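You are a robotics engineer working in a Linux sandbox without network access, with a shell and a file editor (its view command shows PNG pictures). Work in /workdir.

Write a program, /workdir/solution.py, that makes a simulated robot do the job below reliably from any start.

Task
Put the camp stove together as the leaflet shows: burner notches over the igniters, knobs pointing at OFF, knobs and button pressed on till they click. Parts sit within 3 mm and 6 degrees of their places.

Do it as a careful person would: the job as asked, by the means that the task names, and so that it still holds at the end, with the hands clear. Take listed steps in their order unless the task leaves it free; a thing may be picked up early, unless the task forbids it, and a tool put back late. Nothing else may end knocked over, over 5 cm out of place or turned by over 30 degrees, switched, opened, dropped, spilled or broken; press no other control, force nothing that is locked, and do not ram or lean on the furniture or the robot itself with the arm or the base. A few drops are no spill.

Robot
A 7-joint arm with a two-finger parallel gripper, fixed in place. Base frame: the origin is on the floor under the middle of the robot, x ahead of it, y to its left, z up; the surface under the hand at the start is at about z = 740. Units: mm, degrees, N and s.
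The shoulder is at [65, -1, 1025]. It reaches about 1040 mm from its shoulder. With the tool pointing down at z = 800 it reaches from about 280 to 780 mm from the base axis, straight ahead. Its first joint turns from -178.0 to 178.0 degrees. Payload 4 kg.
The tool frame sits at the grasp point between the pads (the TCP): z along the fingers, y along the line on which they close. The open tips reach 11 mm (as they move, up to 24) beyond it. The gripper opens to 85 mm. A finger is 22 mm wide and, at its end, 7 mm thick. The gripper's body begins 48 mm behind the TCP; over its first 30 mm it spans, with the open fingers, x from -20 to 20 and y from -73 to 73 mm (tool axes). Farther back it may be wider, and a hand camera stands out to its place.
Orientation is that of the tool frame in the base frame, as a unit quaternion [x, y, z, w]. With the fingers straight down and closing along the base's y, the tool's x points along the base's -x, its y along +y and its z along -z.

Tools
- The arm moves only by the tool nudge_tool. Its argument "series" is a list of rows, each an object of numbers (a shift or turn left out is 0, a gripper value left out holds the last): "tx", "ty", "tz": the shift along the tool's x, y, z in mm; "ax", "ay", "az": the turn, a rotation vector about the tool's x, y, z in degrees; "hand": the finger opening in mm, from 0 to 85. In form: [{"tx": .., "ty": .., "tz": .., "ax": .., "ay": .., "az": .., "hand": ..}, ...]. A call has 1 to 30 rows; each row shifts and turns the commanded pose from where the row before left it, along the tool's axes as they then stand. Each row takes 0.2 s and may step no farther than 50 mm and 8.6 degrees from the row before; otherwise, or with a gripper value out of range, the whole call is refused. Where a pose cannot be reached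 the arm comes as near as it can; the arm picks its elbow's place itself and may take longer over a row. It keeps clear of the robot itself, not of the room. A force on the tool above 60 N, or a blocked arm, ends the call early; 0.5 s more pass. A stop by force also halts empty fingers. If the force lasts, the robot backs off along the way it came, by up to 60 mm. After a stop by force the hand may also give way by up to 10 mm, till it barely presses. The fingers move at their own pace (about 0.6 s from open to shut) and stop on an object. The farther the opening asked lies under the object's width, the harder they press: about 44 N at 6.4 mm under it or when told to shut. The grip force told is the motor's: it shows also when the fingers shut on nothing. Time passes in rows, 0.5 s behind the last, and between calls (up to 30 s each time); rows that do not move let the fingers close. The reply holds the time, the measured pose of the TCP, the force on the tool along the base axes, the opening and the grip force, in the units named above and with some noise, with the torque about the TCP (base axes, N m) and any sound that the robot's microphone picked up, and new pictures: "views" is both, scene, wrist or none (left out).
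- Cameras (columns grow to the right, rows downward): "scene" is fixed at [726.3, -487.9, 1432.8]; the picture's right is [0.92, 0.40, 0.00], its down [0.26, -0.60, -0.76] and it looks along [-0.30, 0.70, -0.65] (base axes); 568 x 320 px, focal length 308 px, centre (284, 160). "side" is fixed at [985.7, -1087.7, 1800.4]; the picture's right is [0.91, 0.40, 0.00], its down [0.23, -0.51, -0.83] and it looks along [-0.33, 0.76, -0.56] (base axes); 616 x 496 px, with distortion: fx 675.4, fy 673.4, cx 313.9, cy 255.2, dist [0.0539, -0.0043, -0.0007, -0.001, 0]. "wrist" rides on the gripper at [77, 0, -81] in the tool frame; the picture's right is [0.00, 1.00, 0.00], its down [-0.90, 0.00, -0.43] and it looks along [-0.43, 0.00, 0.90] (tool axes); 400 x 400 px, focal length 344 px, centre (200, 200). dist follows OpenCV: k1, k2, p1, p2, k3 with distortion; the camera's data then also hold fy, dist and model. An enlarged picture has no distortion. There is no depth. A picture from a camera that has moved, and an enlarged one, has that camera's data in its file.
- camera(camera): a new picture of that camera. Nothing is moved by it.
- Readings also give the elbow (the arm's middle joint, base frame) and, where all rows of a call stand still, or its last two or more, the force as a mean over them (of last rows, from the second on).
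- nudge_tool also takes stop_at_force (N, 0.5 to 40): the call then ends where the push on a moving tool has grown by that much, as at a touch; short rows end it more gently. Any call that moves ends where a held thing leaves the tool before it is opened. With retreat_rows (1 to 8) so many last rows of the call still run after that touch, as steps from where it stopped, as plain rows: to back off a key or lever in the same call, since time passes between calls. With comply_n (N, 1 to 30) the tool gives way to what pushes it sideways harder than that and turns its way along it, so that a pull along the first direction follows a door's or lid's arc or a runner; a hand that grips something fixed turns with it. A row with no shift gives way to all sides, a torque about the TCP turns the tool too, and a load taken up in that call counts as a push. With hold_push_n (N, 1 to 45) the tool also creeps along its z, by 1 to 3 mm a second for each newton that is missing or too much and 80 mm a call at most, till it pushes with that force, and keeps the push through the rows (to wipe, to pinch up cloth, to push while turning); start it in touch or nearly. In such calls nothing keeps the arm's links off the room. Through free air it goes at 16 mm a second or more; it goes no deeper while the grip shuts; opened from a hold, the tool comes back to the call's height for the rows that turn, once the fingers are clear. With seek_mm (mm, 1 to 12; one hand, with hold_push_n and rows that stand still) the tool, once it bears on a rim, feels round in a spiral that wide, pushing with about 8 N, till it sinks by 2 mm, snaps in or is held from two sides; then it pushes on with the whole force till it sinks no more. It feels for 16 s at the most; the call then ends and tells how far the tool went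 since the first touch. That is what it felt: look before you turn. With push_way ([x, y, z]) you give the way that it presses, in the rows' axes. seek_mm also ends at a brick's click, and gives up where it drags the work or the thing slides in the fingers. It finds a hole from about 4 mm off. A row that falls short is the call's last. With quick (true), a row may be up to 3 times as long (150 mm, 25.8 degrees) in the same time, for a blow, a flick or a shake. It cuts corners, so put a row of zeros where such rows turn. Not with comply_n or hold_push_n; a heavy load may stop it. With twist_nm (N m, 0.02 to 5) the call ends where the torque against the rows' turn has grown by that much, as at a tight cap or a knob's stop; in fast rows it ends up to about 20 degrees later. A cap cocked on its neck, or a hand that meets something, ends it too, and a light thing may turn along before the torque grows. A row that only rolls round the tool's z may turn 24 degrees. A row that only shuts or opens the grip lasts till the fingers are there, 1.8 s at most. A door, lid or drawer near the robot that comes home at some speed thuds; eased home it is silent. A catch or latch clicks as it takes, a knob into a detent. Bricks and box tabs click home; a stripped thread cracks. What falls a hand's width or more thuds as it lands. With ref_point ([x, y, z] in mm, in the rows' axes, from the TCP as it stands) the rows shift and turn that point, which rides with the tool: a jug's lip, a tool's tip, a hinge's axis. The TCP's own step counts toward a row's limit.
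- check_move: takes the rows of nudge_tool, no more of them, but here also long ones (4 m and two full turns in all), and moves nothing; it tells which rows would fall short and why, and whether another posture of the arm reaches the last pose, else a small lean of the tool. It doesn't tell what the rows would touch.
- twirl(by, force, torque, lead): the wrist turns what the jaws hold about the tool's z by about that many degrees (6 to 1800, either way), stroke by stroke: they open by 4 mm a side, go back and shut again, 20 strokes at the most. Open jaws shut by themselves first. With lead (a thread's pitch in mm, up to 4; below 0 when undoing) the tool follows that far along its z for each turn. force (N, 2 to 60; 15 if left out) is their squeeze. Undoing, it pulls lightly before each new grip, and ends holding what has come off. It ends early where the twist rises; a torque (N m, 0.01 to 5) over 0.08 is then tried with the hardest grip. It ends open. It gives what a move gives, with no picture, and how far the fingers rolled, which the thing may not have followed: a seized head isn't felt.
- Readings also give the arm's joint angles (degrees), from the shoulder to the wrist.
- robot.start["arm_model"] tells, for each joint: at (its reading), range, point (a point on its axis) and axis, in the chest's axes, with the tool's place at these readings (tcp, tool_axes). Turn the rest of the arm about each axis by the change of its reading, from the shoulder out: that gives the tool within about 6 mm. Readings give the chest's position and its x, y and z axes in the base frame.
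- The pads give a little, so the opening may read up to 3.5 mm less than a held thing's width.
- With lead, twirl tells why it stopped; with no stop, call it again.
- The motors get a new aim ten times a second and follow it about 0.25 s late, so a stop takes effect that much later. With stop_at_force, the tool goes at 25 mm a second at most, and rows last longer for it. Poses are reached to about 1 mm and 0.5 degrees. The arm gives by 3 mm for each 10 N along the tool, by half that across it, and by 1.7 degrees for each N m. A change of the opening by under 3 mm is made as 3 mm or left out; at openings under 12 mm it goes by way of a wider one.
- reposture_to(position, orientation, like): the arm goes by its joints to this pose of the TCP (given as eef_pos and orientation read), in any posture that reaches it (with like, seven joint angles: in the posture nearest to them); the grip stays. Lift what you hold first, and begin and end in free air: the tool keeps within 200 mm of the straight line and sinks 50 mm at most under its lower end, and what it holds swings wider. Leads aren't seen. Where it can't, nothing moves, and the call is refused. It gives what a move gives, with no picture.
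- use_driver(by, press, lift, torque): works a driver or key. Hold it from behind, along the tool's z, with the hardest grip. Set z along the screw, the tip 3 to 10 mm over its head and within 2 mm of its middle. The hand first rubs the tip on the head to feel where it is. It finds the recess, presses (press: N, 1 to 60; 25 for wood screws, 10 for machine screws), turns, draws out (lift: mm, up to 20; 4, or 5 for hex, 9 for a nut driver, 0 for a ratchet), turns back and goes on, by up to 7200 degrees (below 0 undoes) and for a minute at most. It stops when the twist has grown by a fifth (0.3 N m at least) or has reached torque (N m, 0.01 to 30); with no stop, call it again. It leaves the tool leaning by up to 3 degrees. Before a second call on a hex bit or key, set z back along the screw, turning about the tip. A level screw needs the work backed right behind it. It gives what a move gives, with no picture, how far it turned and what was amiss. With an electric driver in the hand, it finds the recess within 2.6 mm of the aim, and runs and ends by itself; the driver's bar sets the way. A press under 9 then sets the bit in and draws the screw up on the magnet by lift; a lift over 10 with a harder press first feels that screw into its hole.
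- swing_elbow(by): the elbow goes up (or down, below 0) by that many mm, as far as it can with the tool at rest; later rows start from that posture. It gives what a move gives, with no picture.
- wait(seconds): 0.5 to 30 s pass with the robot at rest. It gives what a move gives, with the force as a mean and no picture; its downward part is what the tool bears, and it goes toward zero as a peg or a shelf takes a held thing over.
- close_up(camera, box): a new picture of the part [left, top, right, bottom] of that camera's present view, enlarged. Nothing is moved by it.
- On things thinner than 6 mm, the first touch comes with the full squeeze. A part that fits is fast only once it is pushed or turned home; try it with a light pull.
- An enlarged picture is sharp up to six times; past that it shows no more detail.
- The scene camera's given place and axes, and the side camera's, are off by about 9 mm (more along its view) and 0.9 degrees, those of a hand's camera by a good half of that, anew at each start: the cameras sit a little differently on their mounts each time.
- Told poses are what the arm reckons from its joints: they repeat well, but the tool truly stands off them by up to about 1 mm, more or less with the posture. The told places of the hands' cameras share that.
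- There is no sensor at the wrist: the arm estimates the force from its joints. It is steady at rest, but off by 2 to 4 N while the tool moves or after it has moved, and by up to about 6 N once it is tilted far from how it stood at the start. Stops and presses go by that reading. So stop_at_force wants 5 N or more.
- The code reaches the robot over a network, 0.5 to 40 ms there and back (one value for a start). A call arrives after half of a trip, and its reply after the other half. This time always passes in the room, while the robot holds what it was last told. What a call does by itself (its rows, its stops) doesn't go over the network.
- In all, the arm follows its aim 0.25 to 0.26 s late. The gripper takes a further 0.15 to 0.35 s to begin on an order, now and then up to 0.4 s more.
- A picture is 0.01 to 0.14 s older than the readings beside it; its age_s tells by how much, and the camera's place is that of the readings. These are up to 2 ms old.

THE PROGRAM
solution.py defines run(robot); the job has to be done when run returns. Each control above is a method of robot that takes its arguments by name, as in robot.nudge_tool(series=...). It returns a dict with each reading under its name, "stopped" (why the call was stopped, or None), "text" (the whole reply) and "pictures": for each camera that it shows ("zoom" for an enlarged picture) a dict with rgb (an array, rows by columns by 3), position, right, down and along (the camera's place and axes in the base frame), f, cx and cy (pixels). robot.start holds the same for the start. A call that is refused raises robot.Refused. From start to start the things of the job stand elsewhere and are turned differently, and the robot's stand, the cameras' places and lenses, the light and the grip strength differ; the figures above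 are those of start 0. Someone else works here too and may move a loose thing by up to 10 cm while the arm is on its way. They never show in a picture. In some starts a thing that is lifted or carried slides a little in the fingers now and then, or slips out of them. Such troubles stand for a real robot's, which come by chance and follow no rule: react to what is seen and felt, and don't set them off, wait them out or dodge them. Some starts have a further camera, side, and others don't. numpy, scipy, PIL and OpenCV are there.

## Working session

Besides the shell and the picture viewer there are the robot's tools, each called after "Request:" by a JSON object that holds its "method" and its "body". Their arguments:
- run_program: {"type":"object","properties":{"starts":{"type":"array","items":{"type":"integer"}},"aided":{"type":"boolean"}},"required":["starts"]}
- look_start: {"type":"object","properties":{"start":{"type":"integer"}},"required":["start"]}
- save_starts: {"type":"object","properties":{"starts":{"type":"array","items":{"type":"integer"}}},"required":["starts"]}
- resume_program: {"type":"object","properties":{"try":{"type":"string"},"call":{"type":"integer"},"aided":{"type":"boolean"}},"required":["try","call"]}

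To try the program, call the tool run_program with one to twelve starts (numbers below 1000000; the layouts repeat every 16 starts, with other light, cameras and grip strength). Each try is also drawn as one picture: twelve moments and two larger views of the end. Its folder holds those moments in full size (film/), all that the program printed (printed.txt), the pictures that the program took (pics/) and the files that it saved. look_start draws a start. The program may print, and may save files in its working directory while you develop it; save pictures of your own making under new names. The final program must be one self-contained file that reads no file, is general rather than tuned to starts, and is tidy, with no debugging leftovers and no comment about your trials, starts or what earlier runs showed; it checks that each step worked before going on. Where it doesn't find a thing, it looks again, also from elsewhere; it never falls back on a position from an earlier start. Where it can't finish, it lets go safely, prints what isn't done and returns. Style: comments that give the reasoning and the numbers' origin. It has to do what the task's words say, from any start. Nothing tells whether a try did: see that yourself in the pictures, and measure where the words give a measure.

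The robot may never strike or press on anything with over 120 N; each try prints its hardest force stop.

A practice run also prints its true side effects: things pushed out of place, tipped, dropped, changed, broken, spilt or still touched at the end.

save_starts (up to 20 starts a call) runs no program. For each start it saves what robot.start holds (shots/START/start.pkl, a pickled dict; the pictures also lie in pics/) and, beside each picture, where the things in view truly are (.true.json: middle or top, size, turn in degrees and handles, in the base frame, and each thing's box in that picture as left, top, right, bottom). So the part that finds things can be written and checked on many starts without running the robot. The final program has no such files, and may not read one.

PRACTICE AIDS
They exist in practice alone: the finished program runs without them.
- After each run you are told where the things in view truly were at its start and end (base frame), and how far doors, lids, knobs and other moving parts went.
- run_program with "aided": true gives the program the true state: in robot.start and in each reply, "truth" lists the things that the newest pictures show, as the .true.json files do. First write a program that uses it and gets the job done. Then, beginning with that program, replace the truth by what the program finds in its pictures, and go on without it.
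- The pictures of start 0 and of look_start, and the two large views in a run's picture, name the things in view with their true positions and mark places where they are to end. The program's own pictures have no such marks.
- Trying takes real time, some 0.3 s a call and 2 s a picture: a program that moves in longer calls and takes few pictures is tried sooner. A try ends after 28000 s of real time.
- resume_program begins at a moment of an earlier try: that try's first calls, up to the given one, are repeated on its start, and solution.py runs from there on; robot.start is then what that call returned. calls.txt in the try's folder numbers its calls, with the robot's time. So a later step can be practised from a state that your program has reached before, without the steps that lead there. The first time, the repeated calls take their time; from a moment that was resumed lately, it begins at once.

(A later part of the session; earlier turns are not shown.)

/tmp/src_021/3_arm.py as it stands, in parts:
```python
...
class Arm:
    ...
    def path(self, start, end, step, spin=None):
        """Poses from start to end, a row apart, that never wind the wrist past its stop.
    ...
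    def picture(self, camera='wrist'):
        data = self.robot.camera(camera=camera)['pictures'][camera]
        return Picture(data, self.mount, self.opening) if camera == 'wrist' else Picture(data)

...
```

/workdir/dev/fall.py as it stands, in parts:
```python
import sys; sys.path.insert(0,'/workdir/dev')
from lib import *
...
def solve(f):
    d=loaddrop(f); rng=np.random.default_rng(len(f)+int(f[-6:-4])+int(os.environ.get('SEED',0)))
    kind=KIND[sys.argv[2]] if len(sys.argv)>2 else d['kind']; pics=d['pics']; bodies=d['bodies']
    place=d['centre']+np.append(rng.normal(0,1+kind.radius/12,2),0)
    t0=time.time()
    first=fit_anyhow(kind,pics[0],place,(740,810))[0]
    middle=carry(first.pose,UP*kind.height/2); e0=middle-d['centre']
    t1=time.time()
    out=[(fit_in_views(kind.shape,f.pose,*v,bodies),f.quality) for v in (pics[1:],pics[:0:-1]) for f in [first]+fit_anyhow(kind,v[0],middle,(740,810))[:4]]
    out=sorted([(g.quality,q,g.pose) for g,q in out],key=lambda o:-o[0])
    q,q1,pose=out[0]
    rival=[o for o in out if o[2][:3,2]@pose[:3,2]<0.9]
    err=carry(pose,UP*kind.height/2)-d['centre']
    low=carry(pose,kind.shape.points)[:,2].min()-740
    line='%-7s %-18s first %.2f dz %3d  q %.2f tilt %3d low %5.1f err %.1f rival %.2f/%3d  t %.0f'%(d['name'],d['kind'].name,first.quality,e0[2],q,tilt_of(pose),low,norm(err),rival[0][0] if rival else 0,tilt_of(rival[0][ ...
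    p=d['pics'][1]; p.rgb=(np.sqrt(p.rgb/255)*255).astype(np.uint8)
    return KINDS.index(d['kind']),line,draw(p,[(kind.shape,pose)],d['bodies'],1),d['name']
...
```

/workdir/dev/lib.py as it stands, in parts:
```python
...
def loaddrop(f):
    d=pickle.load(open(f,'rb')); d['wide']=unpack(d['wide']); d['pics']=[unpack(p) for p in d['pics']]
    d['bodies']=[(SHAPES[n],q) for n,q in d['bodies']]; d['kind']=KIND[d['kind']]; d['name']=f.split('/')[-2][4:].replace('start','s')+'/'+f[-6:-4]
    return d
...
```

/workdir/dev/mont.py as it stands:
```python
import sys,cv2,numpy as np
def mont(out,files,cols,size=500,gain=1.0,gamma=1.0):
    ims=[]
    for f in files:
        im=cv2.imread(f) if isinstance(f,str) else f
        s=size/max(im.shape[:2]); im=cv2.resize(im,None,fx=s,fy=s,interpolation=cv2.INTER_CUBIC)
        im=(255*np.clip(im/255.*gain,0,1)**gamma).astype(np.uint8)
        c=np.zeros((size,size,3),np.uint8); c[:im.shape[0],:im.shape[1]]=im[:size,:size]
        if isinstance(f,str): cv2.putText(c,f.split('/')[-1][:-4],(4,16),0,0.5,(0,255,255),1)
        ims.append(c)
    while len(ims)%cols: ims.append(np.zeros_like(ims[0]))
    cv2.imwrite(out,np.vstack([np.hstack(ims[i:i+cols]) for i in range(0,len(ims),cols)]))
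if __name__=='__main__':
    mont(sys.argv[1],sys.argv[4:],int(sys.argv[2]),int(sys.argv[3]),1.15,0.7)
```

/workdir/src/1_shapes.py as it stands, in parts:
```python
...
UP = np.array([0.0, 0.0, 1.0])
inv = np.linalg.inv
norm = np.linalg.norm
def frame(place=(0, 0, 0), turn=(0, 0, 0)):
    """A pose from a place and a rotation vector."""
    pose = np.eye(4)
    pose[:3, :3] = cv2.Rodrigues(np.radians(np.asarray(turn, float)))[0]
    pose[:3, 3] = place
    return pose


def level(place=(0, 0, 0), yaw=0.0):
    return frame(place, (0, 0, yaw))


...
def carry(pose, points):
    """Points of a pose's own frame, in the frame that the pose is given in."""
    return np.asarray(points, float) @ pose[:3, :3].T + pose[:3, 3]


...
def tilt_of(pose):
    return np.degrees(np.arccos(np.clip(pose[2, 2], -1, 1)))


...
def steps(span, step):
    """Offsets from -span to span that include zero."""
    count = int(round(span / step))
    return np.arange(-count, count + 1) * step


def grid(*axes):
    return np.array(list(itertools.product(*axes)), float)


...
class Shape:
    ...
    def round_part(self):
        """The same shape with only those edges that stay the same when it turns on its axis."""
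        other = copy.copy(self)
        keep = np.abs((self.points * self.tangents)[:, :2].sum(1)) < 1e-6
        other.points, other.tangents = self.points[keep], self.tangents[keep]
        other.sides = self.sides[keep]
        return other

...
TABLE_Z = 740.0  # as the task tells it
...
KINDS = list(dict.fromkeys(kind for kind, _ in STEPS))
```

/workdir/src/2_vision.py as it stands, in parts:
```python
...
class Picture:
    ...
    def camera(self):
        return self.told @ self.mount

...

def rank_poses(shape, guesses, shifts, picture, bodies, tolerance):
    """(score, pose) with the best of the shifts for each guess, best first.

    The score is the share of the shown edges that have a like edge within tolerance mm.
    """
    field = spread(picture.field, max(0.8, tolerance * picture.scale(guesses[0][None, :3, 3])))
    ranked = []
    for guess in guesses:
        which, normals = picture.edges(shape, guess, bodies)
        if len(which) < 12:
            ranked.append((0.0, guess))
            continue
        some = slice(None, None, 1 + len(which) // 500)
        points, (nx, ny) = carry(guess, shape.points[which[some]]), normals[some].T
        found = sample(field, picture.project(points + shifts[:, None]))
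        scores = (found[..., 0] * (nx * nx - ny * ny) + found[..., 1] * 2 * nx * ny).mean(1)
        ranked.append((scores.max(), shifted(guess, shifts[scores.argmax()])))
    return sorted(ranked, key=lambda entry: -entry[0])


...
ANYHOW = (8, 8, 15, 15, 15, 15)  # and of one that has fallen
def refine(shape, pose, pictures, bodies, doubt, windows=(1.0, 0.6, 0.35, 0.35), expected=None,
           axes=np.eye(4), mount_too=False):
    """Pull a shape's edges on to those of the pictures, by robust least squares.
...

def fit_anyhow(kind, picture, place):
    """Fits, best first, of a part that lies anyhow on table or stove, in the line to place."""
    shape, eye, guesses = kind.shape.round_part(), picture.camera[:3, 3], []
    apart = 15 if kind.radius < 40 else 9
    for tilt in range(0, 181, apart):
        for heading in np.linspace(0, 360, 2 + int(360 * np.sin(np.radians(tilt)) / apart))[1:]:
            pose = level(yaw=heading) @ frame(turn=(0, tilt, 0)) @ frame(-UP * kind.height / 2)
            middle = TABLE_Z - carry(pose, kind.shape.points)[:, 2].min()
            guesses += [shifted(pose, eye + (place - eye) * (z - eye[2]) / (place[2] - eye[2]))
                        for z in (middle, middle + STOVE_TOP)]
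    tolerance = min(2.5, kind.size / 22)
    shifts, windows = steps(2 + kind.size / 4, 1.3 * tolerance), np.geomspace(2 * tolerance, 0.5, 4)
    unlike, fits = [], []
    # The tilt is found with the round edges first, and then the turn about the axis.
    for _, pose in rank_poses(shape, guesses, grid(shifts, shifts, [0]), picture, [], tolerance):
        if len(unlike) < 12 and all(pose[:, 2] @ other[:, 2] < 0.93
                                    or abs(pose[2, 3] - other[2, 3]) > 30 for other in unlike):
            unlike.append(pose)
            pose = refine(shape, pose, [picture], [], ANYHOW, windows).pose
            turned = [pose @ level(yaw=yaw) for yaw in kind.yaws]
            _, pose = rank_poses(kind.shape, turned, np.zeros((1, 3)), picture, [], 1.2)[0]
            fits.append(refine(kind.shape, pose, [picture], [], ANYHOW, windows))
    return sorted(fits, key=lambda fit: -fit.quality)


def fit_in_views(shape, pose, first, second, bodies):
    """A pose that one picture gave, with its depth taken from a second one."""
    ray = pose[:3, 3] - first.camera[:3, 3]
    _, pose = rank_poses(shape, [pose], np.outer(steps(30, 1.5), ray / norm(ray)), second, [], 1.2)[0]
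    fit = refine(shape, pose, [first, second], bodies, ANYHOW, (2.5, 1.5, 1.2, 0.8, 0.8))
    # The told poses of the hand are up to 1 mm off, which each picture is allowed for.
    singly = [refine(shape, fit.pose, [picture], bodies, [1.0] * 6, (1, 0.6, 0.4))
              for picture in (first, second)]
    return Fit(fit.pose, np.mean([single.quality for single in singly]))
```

Request:
{"method": "run_program", "body": {"starts": [10,3,8,9,13,15]}}

```text
start 10: the program ran to its end; ended at 841 s after 390 calls; force stops 0; side effects: none; picture: runs/024_start10/film.png
truly, at the start (base frame, mm): camp stove middle [547.0, 345.0, 782.0], turned -43.0 degrees; large drip bowl middle [40.0, 511.0, 753.0], turned 5.0 degrees; large burner head middle [138.0, 344.0, 750.0], turned 93.0 degrees; large flame cap middle [214.0, 440.0, 746.0], turned -15.0 degrees; pan support middle [293.0, 676.0, 761.0], turned -57.0 degrees; small drip bowl middle [675.0, -106.0, 753.0], turned -32.0 degrees; small burner head middle [549.0, 7.0, 750.0], turned -115.0 degrees; small flame cap middle [460.0, 141.0, 746.0], turned 35.0 degrees; pan support middle [826.0, 125.0, 761.0], turned -40.0 degrees; stove knob middle [204.0, 554.0, 754.0], turned -16.0 degrees; stove knob middle [711.0, 41.0, 754.0], turned -104.0 degrees; igniter button middle [851.0, -80.0, 749.0], turned 83.0 degrees
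truly, at the end (base frame, mm): camp stove middle [547.0, 345.0, 782.0], turned -43.0 degrees; large drip bowl middle [490.0, 436.0, 807.0], turned 7.0 degrees; large burner head middle [692.0, -182.0, 750.0], turned -41.0 degrees; large flame cap middle [217.0, 438.0, 746.0], turned -16.0 degrees; pan support middle [293.0, 676.0, 761.0], turned -57.0 degrees; small drip bowl middle [641.0, 294.0, 807.0], turned -31.0 degrees; small burner head middle [549.0, 7.0, 750.0], turned -115.0 degrees; small flame cap middle [460.0, 141.0, 746.0], turned 35.0 degrees; pan support middle [826.0, 125.0, 761.0], turned -40.0 degrees; stove knob middle [206.0, 568.0, 754.0], turned -19.0 degrees; stove knob middle [711.0, 41.0, 754.0], turned -104.0 degrees; igniter button middle [851.0, -80.0, 749.0], turned 83.0 degrees
large drip bowl, try 1: INJECTED path
small drip bowl, try 1: INJECTED path
large burner head, try 1: INJECTED flip
large burner head, try 2: it has to be stood on a free spot first
large burner head, try 3: a move was stopped: stopped in row 4: the held thing left the tool; the commanded pose is now the measured one
large burner head, try 4: it has to be stood on a free spot first
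large burner head, try 5: it has to be stood on a free spot first
large burner head, try 6: it was no longer where it had been seen
large burner head, try 7: it has to be stood on a free spot first
large burner head, try 8: it has to be stood on a free spot first
large burner head, try 9: it has to be stood on a free spot first
large burner head, try 10: it has to be stood on a free spot first
large burner head, try 11: it has to be stood on a free spot first
large burner head, try 12: it has to be stood on a free spot first
Given up: large burner head, after 12 tries.
Not put on: large burner head, small burner head, large flame cap, small flame cap, pan support, pan support, knob, knob, igniter button.

start 3: the program ran to its end; ended at 1084 s after 469 calls; force stops 0; side effects: none; picture: runs/024_start3/film.png
truly, at the start (base frame, mm): camp stove middle [494.0, 423.0, 782.0], turned -45.0 degrees; large drip bowl middle [55.0, 620.0, 753.0], turned 8.0 degrees; large burner head middle [195.0, 401.0, 750.0], turned -29.0 degrees; large flame cap middle [167.0, 518.0, 746.0], turned -57.0 degrees; pan support middle [321.0, 724.0, 761.0], turned 152.0 degrees; small drip bowl middle [626.0, 16.0, 753.0], turned 52.0 degrees; small burner head middle [523.0, 84.0, 750.0], turned 115.0 degrees; small flame cap middle [286.0, 353.0, 746.0], turned 167.0 degrees; pan support middle [781.0, 237.0, 761.0], turned -33.0 degrees; stove knob middle [254.0, 548.0, 754.0], turned -56.0 degrees; stove knob middle [632.0, 177.0, 754.0], turned -87.0 degrees; igniter button middle [823.0, -12.0, 749.0], turned 117.0 degrees
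truly, at the end (base frame, mm): camp stove middle [494.0, 423.0, 782.0], turned -45.0 degrees; large drip bowl middle [440.0, 516.0, 807.0], turned 11.0 degrees; large burner head middle [41.0, 696.0, 750.0], turned 151.0 degrees; large flame cap middle [167.0, 518.0, 746.0], turned -57.0 degrees; pan support middle [321.0, 724.0, 761.0], turned 152.0 degrees; small drip bowl middle [586.0, 369.0, 807.0], turned 51.0 degrees; small burner head middle [523.0, 84.0, 750.0], turned 115.0 degrees; small flame cap middle [286.0, 353.0, 746.0], turned 167.0 degrees; pan support middle [781.0, 237.0, 761.0], turned -33.0 degrees; stove knob middle [254.0, 548.0, 754.0], turned -56.0 degrees; stove knob middle [632.0, 177.0, 754.0], turned -87.0 degrees; igniter button middle [823.0, -12.0, 749.0], turned 117.0 degrees
large drip bowl, try 1: INJECTED path
small drip bowl, try 1: INJECTED path
large burner head, try 1: INJECTED flip
large burner head, try 2: it has to be stood on a free spot first
large burner head, try 3: it has to be stood on a free spot first
large burner head, try 4: it has to be stood on a free spot first
large burner head, try 5: it has to be stood on a free spot first
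large burner head, try 6: it has to be stood on a free spot first
large burner head, try 7: it has to be stood on a free spot first
large burner head, try 8: it has to be stood on a free spot first
large burner head, try 9: it has to be stood on a free spot first
large burner head, try 10: it has to be stood on a free spot first
large burner head, try 11: it has to be stood on a free spot first
large burner head, try 12: it has to be stood on a free spot first
Given up: large burner head, after 12 tries.
Not put on: large burner head, small burner head, large flame cap, small flame cap, pan support, pan support, knob, knob, igniter button.

start 8: the program ran to its end; ended at 1152 s after 494 calls; force stops 0; side effects: none; picture: runs/024_start8/film.png
truly, at the start (base frame, mm): camp stove middle [529.0, 464.0, 782.0], turned 132.0 degrees; large drip bowl middle [57.0, 682.0, 753.0], turned -148.0 degrees; large burner head middle [211.0, 476.0, 750.0], turned -71.0 degrees; large flame cap middle [273.0, 580.0, 746.0], turned -49.0 degrees; pan support middle [289.0, 787.0, 761.0], turned 43.0 degrees; small drip bowl middle [757.0, -4.0, 753.0], turned -132.0 degrees; small burner head middle [343.0, 321.0, 750.0], turned 179.0 degrees; small flame cap middle [427.0, 252.0, 746.0], turned 29.0 degrees; pan support middle [877.0, 213.0, 761.0], turned 51.0 degrees; stove knob middle [200.0, 628.0, 754.0], turned 2.0 degrees; stove knob middle [662.0, 184.0, 754.0], turned 58.0 degrees; igniter button middle [684.0, 61.0, 749.0], turned 118.0 degrees
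truly, at the end (base frame, mm): camp stove middle [529.0, 464.0, 782.0], turned 132.0 degrees; large drip bowl middle [579.0, 369.0, 807.0], turned -147.0 degrees; large burner head middle [-12.0, 741.0, 750.0], turned -104.0 degrees; large flame cap middle [273.0, 580.0, 746.0], turned -49.0 degrees; pan support middle [289.0, 787.0, 761.0], turned 43.0 degrees; small drip bowl middle [440.0, 523.0, 807.0], turned -135.0 degrees; small burner head middle [343.0, 321.0, 750.0], turned 179.0 degrees; small flame cap middle [427.0, 252.0, 746.0], turned 29.0 degrees; pan support middle [877.0, 213.0, 761.0], turned 51.0 degrees; stove knob middle [211.0, 633.0, 754.0], turned 16.0 degrees; stove knob middle [667.0, 188.0, 754.0], turned 60.0 degrees; igniter button middle [684.0, 61.0, 749.0], turned 118.0 degrees
large drip bowl, try 1: INJECTED path
small drip bowl, try 1: INJECTED path
large burner head, try 1: INJECTED flip
large burner head, try 2: it has to be stood on a free spot first
large burner head, try 3: it was no longer where it had been seen
large burner head, try 4: it was no longer where it had been seen
large burner head, try 5: it has to be stood on a free spot first
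large burner head, try 6: it was no longer where it had been seen
large burner head, try 7: it has to be stood on a free spot first
large burner head, try 8: it was no longer where it had been seen
large burner head, try 9: it has to be stood on a free spot first
large burner head, try 10: it was not found on the table or the stove
large burner head, try 11: it was no longer where it had been seen
large burner head, try 12: it has to be stood on a free spot first
Given up: large burner head, after 12 tries.
Not put on: large burner head, small burner head, large flame cap, small flame cap, pan support, pan support, knob, knob, igniter button.

start 9: the program ran to its end; ended at 1536 s after 777 calls; force stops 0; side effects: none; picture: runs/024_start9/film.png
truly, at the start (base frame, mm): camp stove middle [565.0, 425.0, 782.0], turned -43.0 degrees; large drip bowl middle [46.0, 622.0, 753.0], turned 133.0 degrees; large burner head middle [233.0, 498.0, 750.0], turned 1.0 degrees; large flame cap middle [306.0, 567.0, 746.0], turned -74.0 degrees; pan support middle [386.0, 731.0, 761.0], turned -58.0 degrees; small drip bowl middle [728.0, 11.0, 753.0], turned -47.0 degrees; small burner head middle [364.0, 339.0, 750.0], turned -45.0 degrees; small flame cap middle [891.0, 33.0, 746.0], turned -94.0 degrees; pan support middle [913.0, 219.0, 761.0], turned 140.0 degrees; stove knob middle [176.0, 645.0, 754.0], turned -30.0 degrees; stove knob middle [686.0, 183.0, 754.0], turned 45.0 degrees; igniter button middle [686.0, 101.0, 749.0], turned -62.0 degrees
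truly, at the end (base frame, mm): camp stove middle [565.0, 425.0, 782.0], turned -43.0 degrees; large drip bowl middle [508.0, 514.0, 807.0], turned 134.0 degrees; large burner head middle [508.0, 515.0, 820.0], turned -43.0 degrees; large flame cap middle [508.0, 516.0, 830.0], turned 57.0 degrees; pan support middle [509.0, 516.0, 831.0], turned -43.0 degrees; small drip bowl middle [659.0, 374.0, 807.0], turned -52.0 degrees; small burner head middle [658.0, 374.0, 820.0], turned -43.0 degrees; small flame cap middle [657.0, 374.0, 830.0], turned -100.0 degrees; pan support middle [658.0, 374.0, 831.0], turned 137.0 degrees; stove knob middle [417.0, 419.0, 827.0], turned -43.0 degrees; stove knob middle [567.0, 277.0, 827.0], turned -42.0 degrees; igniter button middle [492.0, 348.0, 822.0], turned -144.0 degrees
large drip bowl, try 1: INJECTED path
small drip bowl, try 1: INJECTED path
large burner head, try 1: INJECTED flip
small burner head, try 1: INJECTED flip
small burner head, try 2: it has to be stood on a free spot first
large flame cap, try 1: INJECTED flip
large flame cap, try 2: it has to be stood on a free spot first
large flame cap, try 3: it has to be stood on a free spot first
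large flame cap, try 4: it has to be stood on a free spot first
small flame cap, try 1: INJECTED path
pan support, try 1: INJECTED path
pan support, try 1: INJECTED path
knob, try 1: INJECTED flip
knob, try 2: it has to be stood on a free spot first
knob, try 1: INJECTED flip
igniter button, try 1: INJECTED flip
igniter button, try 2: the arm fell short of a pose
The stove is put together.

start 13: the program ran to its end; ended at 1250 s after 617 calls; force stops 0; side effects: none; picture: runs/024_start13/film.png
truly, at the start (base frame, mm): camp stove middle [459.0, 529.0, 782.0], turned -45.0 degrees; large drip bowl middle [-13.0, 713.0, 753.0], turned -154.0 degrees; large burner head middle [151.0, 530.0, 750.0], turned -152.0 degrees; large flame cap middle [293.0, 420.0, 746.0], turned 45.0 degrees; pan support middle [272.0, 817.0, 761.0], turned -57.0 degrees; small drip bowl middle [686.0, 47.0, 753.0], turned -76.0 degrees; small burner head middle [574.0, 288.0, 750.0], turned -121.0 degrees; small flame cap middle [398.0, 271.0, 746.0], turned 115.0 degrees; pan support middle [747.0, 346.0, 761.0], turned -35.0 degrees; stove knob middle [171.0, 698.0, 754.0], turned 3.0 degrees; stove knob middle [641.0, 243.0, 754.0], turned 6.0 degrees; igniter button middle [853.0, 153.0, 749.0], turned -105.0 degrees
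truly, at the end (base frame, mm): camp stove middle [459.0, 529.0, 782.0], turned -45.0 degrees; large drip bowl middle [405.0, 622.0, 807.0], turned -156.0 degrees; large burner head middle [404.0, 621.0, 820.0], turned -45.0 degrees; large flame cap middle [404.0, 621.0, 830.0], turned 58.0 degrees; pan support middle [272.0, 817.0, 761.0], turned -57.0 degrees; small drip bowl middle [549.0, 476.0, 807.0], turned -64.0 degrees; small burner head middle [551.0, 475.0, 820.0], turned -45.0 degrees; small flame cap middle [700.0, 6.0, 745.0], turned -122.0 degrees; pan support middle [747.0, 346.0, 761.0], turned -35.0 degrees; stove knob middle [171.0, 698.0, 754.0], turned 3.0 degrees; stove knob middle [646.0, 245.0, 754.0], turned 5.0 degrees; igniter button middle [853.0, 153.0, 749.0], turned -105.0 degrees
large drip bowl, try 1: INJECTED path
small drip bowl, try 1: INJECTED path
large burner head, try 1: INJECTED path
small burner head, try 1: INJECTED path
small burner head, try 2: it has to be stood on a free spot first
small burner head, try 3: it has to be stood on a free spot first
large flame cap, try 1: INJECTED path
small flame cap, try 1: INJECTED flip
small flame cap, try 2: it has to be stood on a free spot first
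small flame cap, try 3: it has to be stood on a free spot first
small flame cap, try 4: it has to be stood on a free spot first
small flame cap, try 5: it has to be stood on a free spot first
small flame cap, try 6: it was no longer where it had been seen
small flame cap, try 7: it has to be stood on a free spot first
small flame cap, try 8: it has to be stood on a free spot first
small flame cap, try 9: the arm fell short of a pose
small flame cap, try 10: it did not go down on to its seat
small flame cap, try 11: it has to be stood on a free spot first
small flame cap, try 12: it has to be stood on a free spot first
Given up: small flame cap, after 12 tries.
Not put on: small flame cap, pan support, pan support, knob, knob, igniter button.

start 15: the program ran to its end; ended at 1900 s after 731 calls; force stops 0; side effects: none; picture: runs/024_start15/film.png
truly, at the start (base frame, mm): camp stove middle [592.0, 446.0, 782.0], turned -49.0 degrees; large drip bowl middle [125.0, 664.0, 753.0], turned -138.0 degrees; large burner head middle [399.0, 316.0, 750.0], turned 145.0 degrees; large flame cap middle [270.0, 442.0, 746.0], turned -55.0 degrees; pan support middle [350.0, 748.0, 761.0], turned 143.0 degrees; small drip bowl middle [716.0, -12.0, 753.0], turned -10.0 degrees; small burner head middle [449.0, 250.0, 750.0], turned -18.0 degrees; small flame cap middle [676.0, 137.0, 746.0], turned -20.0 degrees; pan support middle [907.0, 162.0, 761.0], turned 45.0 degrees; stove knob middle [302.0, 575.0, 754.0], turned -146.0 degrees; stove knob middle [740.0, 183.0, 754.0], turned -93.0 degrees; igniter button middle [813.0, 91.0, 749.0], turned -65.0 degrees
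truly, at the end (base frame, mm): camp stove middle [592.0, 447.0, 782.0], turned -49.0 degrees; large drip bowl middle [544.0, 540.0, 807.0], turned -142.0 degrees; large burner head middle [544.0, 541.0, 820.0], turned -49.0 degrees; large flame cap middle [543.0, 541.0, 830.0], turned -38.0 degrees; pan support middle [506.0, 584.0, 824.0], turned 130.0 degrees; small drip bowl middle [679.0, 386.0, 807.0], turned -14.0 degrees; small burner head middle [680.0, 387.0, 820.0], turned -49.0 degrees; small flame cap middle [680.0, 386.0, 830.0], turned -25.0 degrees; pan support middle [196.0, 660.0, 761.0], turned 165.0 degrees; stove knob middle [302.0, 576.0, 754.0], turned -146.0 degrees; stove knob middle [740.0, 183.0, 754.0], turned -93.0 degrees; igniter button middle [813.0, 91.0, 749.0], turned -65.0 degrees
large drip bowl, try 1: INJECTED path
small drip bowl, try 1: INJECTED path
large burner head, try 1: INJECTED path
small burner head, try 1: INJECTED path
large flame cap, try 1: INJECTED path
small flame cap, try 1: INJECTED path
pan support, try 1: INJECTED path
pan support, try 2: it was not found on the table or the stove
pan support, try 3: it did not go down on to its seat
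pan support, try 4: it did not go down on to its seat
pan support, try 5: it sat 1.0 mm aside, 20.2 mm high and 0.2 degrees turned
pan support, try 6: it sat 0.9 mm aside, 20.1 mm high and 0.2 degrees turned
pan support, try 7: it did not go down on to its seat
pan support, try 8: it sat 1.1 mm aside, 19.8 mm high and 0.3 degrees turned
pan support, try 9: it did not go down on to its seat
pan support, try 10: it sat 0.8 mm aside, 19.9 mm high and 0.0 degrees turned
pan support, try 11: it did not go down on to its seat
pan support, try 12: it did not go down on to its seat
Given up: pan support, after 12 tries.
Not put on: pan support, pan support, knob, knob, igniter button.
```

```bash
cd /workdir; grep -n "strays\|views\|recover\|triang" runs/024_start15/log.txt | cut -c1-220 | sed -n '25,62p'; echo; grep -n -B4 "fell short" runs/024_start9/log.txt runs/024_start13/log.txt | cut -c1-420; grep -n "miss" runs/024_start9/log.txt runs/024_start13/log.txt | cut -c1-200 | tail -12; echo; grep -n -B3 "no longer" runs/024_start8/log.txt | cut -c1-200 | head -24
```

```text
262:      strays [[498. 591. 775.]
265:      strays [[495. 594. 775.]
267:      strays [[461. 639. 775.]
269:      strays []
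270:      strays []
271:      strays []
272:      strays []
273:      strays []
274:      strays []
275:  !! recover t=661.4: it was not found on the table or the stove
307:      strays [[324. 742. 775.]
309:      fit 74 views q=0.84 n=612 (0.40 0.83 0.33 0.13 0.16 0.40 0.84 0.40 0.33 0.08) spread=[inf inf inf inf inf inf]
310:  triangulate t=763.8 True [329.05 736.4  740.  ] [ 0.    0.   -0.07]
311:  recover t=763.8 pan support [329.05 736.4  740.  ] [ 0.    0.   -0.07] tilt 0 from [329.03 736.47 762.16]
341:      strays [[322. 741. 775.]
343:      fit 82 views q=0.84 n=613 (0.33 0.84 0.32 0.20 0.09 0.34 0.84 0.35 0.17 0.16) spread=[inf inf inf inf inf inf]
344:  triangulate t=884.1 True [328.14 737.41 740.  ] [ 0.    0.   30.14]
345:  recover t=884.1 pan support [328.14 737.41 740.  ] [ 0.    0.   30.14] tilt 0 from [328.14 736.48 762.76]
375:      fit 92 views q=0.76 n=607 (0.39 0.76 0.37 0.21 0.21 0.33 0.75 0.16 0.33 0.17) spread=[inf inf inf inf inf inf]
376:  triangulate t=970.1 True [542.74 542.16 818.61] [  3.37   6.49 -48.8 ]
379:      strays [[530. 557. 775.]
381:      fit 93 views q=0.72 n=596 (0.71 0.71 0.27 0.19 0.32 0.71 0.72 0.19 0.21 0.28) spread=[inf inf inf inf inf inf]
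382:  triangulate t=1024.2 True [542.72 542.07 818.38] [  3.42   6.44 -48.81]
383:  recover t=1024.2 pan support [542.72 542.07 818.38] [  3.42   6.44 -48.81] tilt 7 from [544.3  540.16 838.95]
411:      fit 102 views q=0.73 n=602 (0.39 0.73 0.37 0.16 0.21 0.30 0.73 0.32 0.17 0.20) spread=[inf inf inf inf inf inf]
412:  triangulate t=1106.2 True [542.84 541.45 818.36] [  3.32   6.6  -48.79]
415:      strays [[531. 558. 775.]
417:      fit 103 views q=0.74 n=606 (0.73 0.74 0.22 0.31 0.17 0.73 0.73 0.39 0.19 0.16) spread=[inf inf inf inf inf inf]
418:  triangulate t=1161.1 True [542.81 541.16 818.68] [  3.21   6.58 -48.87]
419:  recover t=1161.1 pan support [542.81 541.16 818.68] [  3.21   6.58 -48.87] tilt 7 from [544.44 539.45 838.7 ]
447:      strays [[196. 659. 775.]]
448:      fit 110 views q=0.44 n=709 (0.44 0.44 0.37 0.32 0.25 0.44 0.29 0.33 0.22 0.32) spread=[inf inf inf inf inf inf]
449:  triangulate t=1252.8 False [196.48 661.12 779.21] [ -23.98 -178.12    1.82]
450:      fit 111 views q=0.47 n=710 (0.43 0.32 0.44 0.33 0.27 0.43 0.47 0.33 0.23 0.30) spread=[inf inf inf inf inf inf]
451:  triangulate t=1278.1 False [196.92 660.08 779.2 ] [ -23.85 -177.01   -1.05]
452:      strays [[193. 661. 775.]
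454:      fit 112 views q=0.88 n=659 (0.44 0.43 0.37 0.32 0.27 0.30 0.88 0.46 0.23 0.30) spread=[inf inf inf inf inf inf]
455:  triangulate t=1320.2 True [196.5  660.73 740.  ] [  0.     0.   -15.31]

runs/024_start9/log.txt-547-joint angles: [96.8, 22.0, 14.6, 87.0, 170.3, -46.7, -171.8]
runs/024_start9/log.txt-548-elbow: [47.0, 159.1, 1414.1]
runs/024_start9/log.txt-549-out of reach, approached as
runs/024_start9/log.txt-550-        move travel 129 miss [ -39.03   39.44 -116.59] [ 13.38  25.73 -98.43]
runs/024_start9/log.txt:551:  !! triangulate t=1467.8: the arm fell short of a pose
runs/024_start9/log.txt:552:  !! recover t=1467.8: the arm fell short of a pose
runs/024_start9/log.txt:553:  !! locate t=1467.8: the arm fell short of a pose
--
runs/024_start13/log.txt-363-joint angles: [-34.1, 79.9, -128.5, 76.1, -89.0, -103.6, 175.4]
runs/024_start13/log.txt-364-elbow: [393.2, -245.0, 1104.0]
runs/024_start13/log.txt-365-out of reach, approache
runs/024_start13/log.txt-366-        move travel 129 miss [-0.97 -0.49  3.93] [-1.37  1.06  2.71]
runs/024_start13/log.txt:367:  !! recover t=1045.2: the arm fell short of a pose
runs/024_start13/log.txt:368:  !! locate t=1045.2: the arm fell short of a pose
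runs/024_start9/log.txt:550:        move travel 129 miss [ -39.03   39.44 -116.59] [ 13.38  25.73 -98.43]
runs/024_start13/log.txt:366:        move travel 129 miss [-0.97 -0.49  3.93] [-1.37  1.06  2.71]

118-  locate t=390.5 ===== large burner head [-20.61 667.2  761.04] [  13.08 -179.09   -0.69]
119-      fit 30 inspect q=0.46 n=185 (0.45 0.45 0.46 0.46) spread=[0.05 0.05 0.01 0.01 0.01 0.28]
120-  inspect t=408.1 False [-20.61 667.2  761.04] [  13.08 -179.09   -0.69]
121:  !! take t=408.1: it was no longer where it had been seen
--
129-  locate t=445.9 ===== large burner head [-20.69 667.06 761.14] [   2.85 -178.85   -0.68]
130-      fit 32 inspect q=0.35 n=185 (0.35 0.35 0.35 0.35) spread=[0.05 0.04 0.01 0.01 0.01 0.4 ]
131-  inspect t=463.8 False [-20.69 667.06 761.14] [   2.85 -178.85   -0.68]
132:  !! take t=463.8: it was no longer where it had been seen
--
155-  locate t=577.3 ===== large burner head [-15.06 728.55 761.91] [ 67.79 166.58  -0.62]
156-      fit 36 inspect q=0.11 n=180 (0.05 0.05 0.11 0.11) spread=[0.09 0.08 0.01 0.01 0.01 4.87]
157-  inspect t=593.0 False [-15.06 728.55 761.91] [ 67.79 166.58  -0.62]
158:  !! take t=593.0: it was no longer where it had been seen
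--
179-  locate t=695.3 ===== large burner head [ -4.66 727.51 761.48] [179.7    4.55  -0.01]
180-      fit 40 inspect q=0.46 n=192 (0.46 0.46 0.46 0.46) spread=[0.04 0.05 0.01 0.01 0.01 1.57]
181-  inspect t=712.6 False [ -4.66 727.51 761.48] [179.7    4.55  -0.01]
182:  !! take t=712.6: it was no longer where it had been seen
--
241-  locate t=1038.7 ===== large burner head [ -9.52 737.72 761.87] [178.77  16.44   0.07]
242-      fit 50 inspect q=0.48 n=192 (0.47 0.47 0.48 0.48) spread=[0.04 0.04 0.01 0.01 0.01 0.57]
243-  inspect t=1055.0 False [ -9.52 737.72 761.87] [178.77  16.44   0.07]
244:  !! take t=1055.0: it was no longer where it had been seen
```

```bash
cd /workdir; sed -n 255,275p runs/024_start15/log.txt | cut -c1-200; python3 dev/mont.py /tmp/m.png 4 440 runs/024_start8/fit_030*.jpg runs/024_start8/fit_032*.jpg runs/024_start8/fit_036*.jpg runs/024_start15/fit_110*.jpg; grep -n " 6[0-6][0-9]\.[0-9] s\| 5[89][0-9]\.[0-9] s" runs/024_start15/calls.txt | grep -v nudge | tr '\n' ';'; ls runs/024_start15/pics | grep -v json | sed -n '95,125p' | tr '\n' ' '; grep -n "joint angles\|q=\[" runs/024_start9/log.txt | tail -12 | cut -c1-200
```

```text
      nudge t=595.1 {'stop_at_force': 8.0} pos=[356.5, 696.5, 793.0] F=[-1.5, -0.3, -1.1] w=19.1 gf=0.1 stopped=None [] 
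      nudge t=596.7 {} pos=[356.5, 696.5, 793.0] F=[-1.4, 0.0, -1.1] w=6.1 gf=27.0 stopped=None [] 
  take t=596.7 tilt 16 q=[60.5, 67.3, -8.3, 41.3, -2.1, 58.4, 36.2]
      nudge t=604.1 {} pos=[517.3, 517.0, 908.3] F=[1.6, 1.0, -0.4] w=14.1 gf=0.0 stopped=None [] 
  release t=605.6 
  empty_hand t=605.6 
      nudge t=606.8 {} pos=[520.5, 535.2, 1035.7] F=[0.0, 0.5, -0.3] w=85.3 gf=0.0 stopped=None [] 
      strays [[498. 591. 775.]
 [671. 664. 775.]]
      nudge t=627.2 {} pos=[543.3, 510.3, 1033.5] F=[-0.2, -0.5, -0.2] w=85.3 gf=0.1 stopped=None [] 
      strays [[495. 594. 775.]
 [677. 659. 775.]]
      strays [[461. 639. 775.]
 [502. 877. 775.]]
      strays []
      strays []
      strays []
      strays []
      strays []
      strays []
  !! recover t=661.4: it was not found on the table or the stove
302:302 581.9 s camera;303:303 584.0 s close_up;306:306 590.5 s close_up;316:316 606.8 s camera;317:317 607.0 s close_up;318:318 615.8 s close_up;320:320 627.2 s camera;321:321 627.4 s close_up;323:323 638.3 s camera;324:324 638.4 s close_up;326:326 648.0 s camera;328:328 650.5 s camera;330:330 654.0 s camera;332:332 657.4 s camera;334:334 659.7 s camera;336:336 661.4 s camera;338:338 663.4 s camera;339:339 665.2 s close_up;281_wrist.png 284_zoom.png 287_zoom.png 293_wrist.png 294_zoom.png 296_wrist.png 297_zoom.png 300_zoom.png 310_wrist.png 311_zoom.png 312_zoom.png 315_zoom.png 317_zoom.png 320_zoom.png 326_zoom.png 327_wrist.png 331_zoom.png 334_zoom.png 339_wrist.png 340_zoom.png 342_wrist.png 343_zoom.png 346_zoom.png 357_wrist.png 358_zoom.png 359_zoom.png 361_wrist.png 362_zoom.png 365_wrist.png 366_zoom.png 368_wrist.png 443:  carry_over t=1267.6 q=[44.3, 41.1, -9.6, 75.9, 10.1, 71.0, 20.4]
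447:  carry_over t=1269.2 q=[46.4, 46.6, -9.8, 65.2, 10.0, 77.1, 20.7]
474:  take t=1309.7 tilt -30 q=[4.5, 68.0, 7.0, 50.0, -37.4, 73.7, -62.4]
491:  take t=1386.6 tilt -8 q=[88.5, 53.6, -0.2, 76.2, -9.9, 47.2, -106.3]
492:  carry_over t=1392.9 q=[27.2, 44.0, -2.1, 69.2, -2.3, 74.1, -26.7]
496:  carry_over t=1394.5 q=[25.4, 46.3, -1.6, 64.3, -3.1, 73.1, -26.3]
523:  take t=1431.8 tilt -30 q=[-0.8, 53.3, 5.4, 86.2, -54.2, 39.5, -73.5]
537:joint angles: [96.8, 22.0, 14.6, 87.0, 170.3, -46.7, -171.8]
547:joint angles: [96.8, 22.0, 14.6, 87.0, 170.3, -46.7, -171.8]
562:  take t=1498.7 tilt -8 q=[95.7, 56.3, 19.1, 71.7, -28.5, 51.5, -112.6]
563:  carry_over t=1504.6 q=[50.6, 41.2, 22.9, 76.8, -24.4, 68.2, -66.3]
567:  carry_over t=1506.2 q=[45.8, 42.0, 22.5, 75.5, -24.9, 68.9, -62.0]
```

View /tmp/m.png

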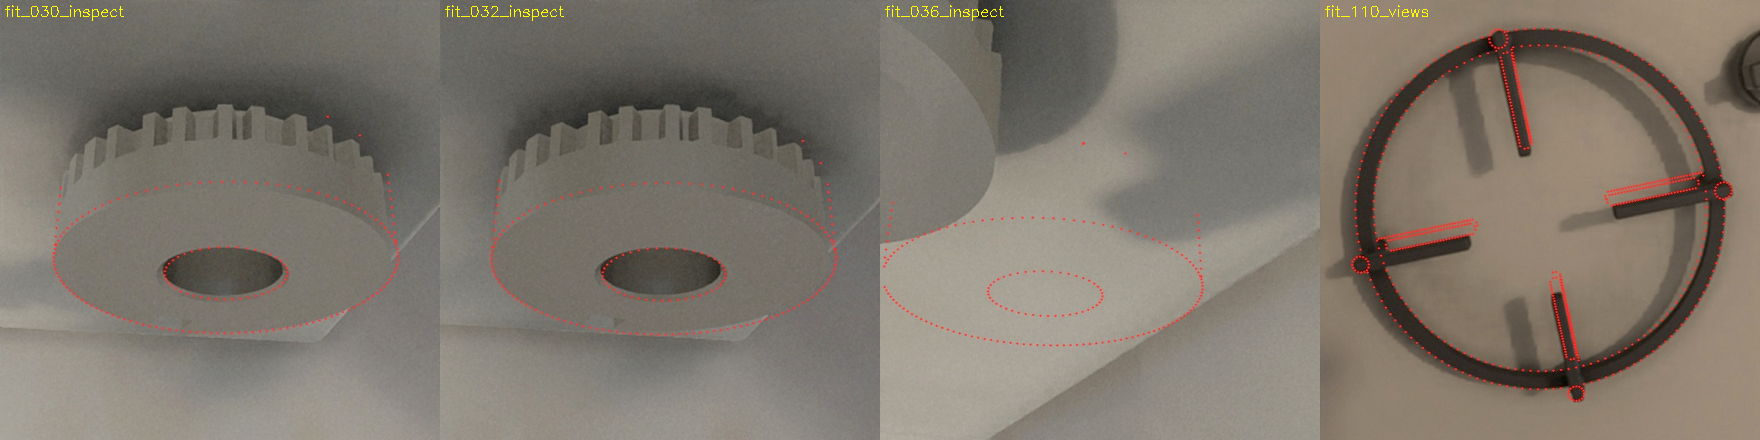

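```bash
cd /workdir; python3 - <<'E'
p='/workdir/src/2_vision.py'; s=open(p).read()
a=s.index("def fit_anyhow("); b=s.index("def fit_in_views(")
s=s[:a]+'''def fit_anyhow(kind, picture, place):
    """Fits, best first, of a part that lies anyhow on table or stove, in the line to place."""
    rings, eye = kind.shape.round_part(), picture.camera[:3, 3]
    ray, centred = (place - eye) / (place - eye)[2], frame(-UP * kind.height / 2)
    lowest = eye + ray * (TABLE_Z + kind.height / 2 - eye[2])
    tolerance, apart = min(2.5, kind.size / 22), 15 if kind.radius < 40 else 12
    guesses = [level(lowest, heading) @ frame(turn=(0, tilt, 0)) @ centred
               for tilt in range(0, 181, apart) for heading in
               np.linspace(0, 360, 2 + int(360 * np.sin(np.radians(tilt)) / apart))[1:]]
    aside = steps(2 + kind.size / 4, 1.3 * tolerance)
    shifts = grid(aside, aside, np.linspace(0, 90, 5 if kind.radius < 40 else 7))
    shifts[:, :2] += shifts[:, 2:] * ray[:2]
    # The round edges give a rough tilt. Most things come to rest flat, so that is tried first.
    ranked = rank_poses(rings, guesses, shifts, picture, [], tolerance, most=100)
    ranked.sort(key=lambda entry: -entry[0] - 0.1 * (abs(entry[1][2, 2]) > 0.999))
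    windows, unlike, fits = np.geomspace(2 * tolerance, 0.5, 4), [], []
    for _, pose in ranked:
        if len(unlike) < 10 and all(pose[:, 2] @ other < 0.93 for other in unlike):
            unlike.append(pose[:, 2])
            pose = refine(rings, pose, [picture], [], ANYHOW, windows).pose
            # The other edges tell the turn about the axis, and then the tilt more closely.
            for turns in (grid([0], [0], kind.yaws), grid(steps(16, 4), steps(16, 4), [0])):
                turned = [pose @ inv(centred) @ frame(turn=turn) @ centred for turn in turns]
                near = grid(steps(tolerance, tolerance), steps(tolerance, tolerance), [0])
                _, pose = rank_poses(kind.shape, turned, near, picture, [], min(1.2, tolerance))[0]
            fits.append(refine(kind.shape, pose, [picture], [], ANYHOW, windows))
    return sorted(fits, key=lambda fit: -fit.quality)


'''+s[b:]
s=s.replace("def rank_poses(shape, guesses, shifts, picture, bodies, tolerance):","def rank_poses(shape, guesses, shifts, picture, bodies, tolerance, most=500):")
s=s.replace("some = slice(None, None, 1 + len(which) // 500)","some = slice(None, None, 1 + len(which) // most)")
s=s.replace('''    The score is the share of the shown edges that have a like edge within tolerance mm.
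''','''    The score is the share of the shown edge points (so many at most) that have a like edge
    within tolerance mm.
''')
open(p,'w').write(s)
E
sed -i 's/,(740,810))/)/g' dev/fall.py
cat > dev/fall4.py <<'E'
import sys; sys.path.insert(0,'/workdir/dev')
from lib import *
from multiprocessing import Pool
cv2.setNumThreads(1)
def solve(f):
    d=loaddrop(f); rng=np.random.default_rng(len(f)+int(f[-6:-4])+int(os.environ.get('SEED',0))); kind=d['kind']; out=[]; t=time.time()
    for p in d['pics']:
        fits=fit_anyhow(kind,p,d['centre']+np.append(rng.normal(0,1+kind.radius/12,2),0))
        out.append('%.2f/%3d/%2d'%(fits[0].quality,tilt_of(fits[0].pose),norm(carry(fits[0].pose,UP*kind.height/2)-d['centre'])))
    return KINDS.index(kind),'%-7s %-18s %s  %.1f'%(d['name'],kind.name,'  '.join(out),(time.time()-t)/3)
with Pool(2) as P:
    for r in sorted(P.map(solve,sorted(glob.glob(sys.argv[1])),1)): print(r[1])
E
export OMP_NUM_THREADS=1 OPENBLAS_NUM_THREADS=1; python3 dev/fall4.py 'runs/021_*/drop_*.pkl'
```

```text
s0/09   large drip bowl    0.99/  0/ 2  0.89/  0/ 2  0.96/  0/ 1  4.8
s10/09  large drip bowl    0.97/  0/ 2  0.99/  0/ 2  0.98/  0/ 2  4.7
s0/10   small drip bowl    0.99/  0/ 2  0.95/  0/ 1  0.92/  0/ 2  4.1
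s10/10  small drip bowl    0.98/  0/ 2  0.91/  0/ 2  0.89/  0/ 1  3.9
s0/00   large burner head  0.94/179/ 0  0.79/179/ 0  0.85/179/ 0  2.8
s10/00  large burner head  0.90/179/ 0  0.70/179/ 0  0.84/179/ 0  2.9
s5/00   large burner head  0.94/179/ 1  0.85/179/ 1  0.82/179/ 0  2.6
s0/01   small burner head  0.95/  3/ 2  0.81/  3/ 1  0.92/  3/ 2  2.8
s10/01  small burner head  0.88/179/ 1  0.79/179/ 1  0.75/179/ 0  2.9
s14/01  small burner head  0.83/  9/ 0  0.89/ 11/ 0  0.87/ 11/ 0  2.7
s0/02   large flame cap    0.99/  0/ 0  0.55/ 12/ 0  0.98/  0/ 0  1.9
s10/02  large flame cap    0.83/174/ 1  0.84/179/ 0  0.83/179/ 0  2.2
s14/02  large flame cap    0.90/172/ 1  0.55/169/ 1  0.82/179/ 1  1.8
s5/02   large flame cap    0.99/  5/ 1  0.65/174/ 2  0.87/  5/ 0  1.7
s0/03   small flame cap    0.97/173/ 0  0.69/171/ 0  0.86/179/ 1  2.2
s10/03  small flame cap    0.85/ 89/ 1  0.89/ 90/ 0  0.75/133/ 8  2.4
s14/03  small flame cap    0.98/173/ 1  0.67/171/ 0  0.69/172/ 0  2.1
s5/03   small flame cap    0.88/ 89/ 0  0.94/ 90/ 0  0.83/ 90/ 1  2.1
s0/08   pan support        0.90/ 34/ 1  0.90/ 34/ 1  0.90/ 34/ 1  8.6
s10/07  pan support        0.44/145/ 3  0.89/ 34/ 1  0.83/ 34/ 1  8.6
s10/08  pan support        0.86/  8/ 1  0.86/  8/ 1  0.42/121/75  8.1
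s14/07  pan support        0.88/  0/ 0  0.94/  0/ 0  0.90/  0/ 0  8.4
s14/08  pan support        0.91/179/ 0  0.90/179/ 0  0.85/179/ 0  8.8
s5/07   pan support        0.82/  0/ 3  0.88/179/ 0  0.73/179/ 1  8.8
s5/08   pan support        0.86/ 34/ 1  0.46/ 33/ 5  0.45/ 30/ 1  8.7
s0/04   knob               1.00/179/ 3  0.96/178/ 2  0.96/179/ 2  2.5
s0/05   knob               0.96/  0/ 1  0.79/  0/ 1  0.71/ 11/12  2.5
s10/04  knob               0.88/130/ 1  0.78/129/ 1  0.92/130/ 1  3.1
s10/05  knob               0.96/  0/ 0  0.76/  0/ 3  0.84/  0/ 0  3.0
s14/04  knob               0.86/130/ 1  0.87/130/ 1  0.87/130/ 1  2.9
s14/05  knob               0.99/175/ 3  0.92/179/ 1  0.93/179/ 2  2.8
s5/04   knob               0.95/  0/ 0  0.82/  1/ 1  0.89/  1/ 0  2.8
s5/05   knob               0.56/ 95/ 8  0.60/ 85/ 2  0.77/ 89/ 1  2.7
s0/06   igniter button     1.00/179/ 1  0.98/179/ 1  0.99/179/ 1  2.4
s10/06  igniter button     0.82/ 90/ 1  0.89/ 90/ 0  0.95/ 90/ 1  3.0
s14/06  igniter button     1.00/177/ 0  0.97/179/ 0  0.96/179/ 1  2.8
s5/06   igniter button     0.81/ 90/ 1  0.83/ 90/ 1  0.95/ 90/ 1  2.8
```

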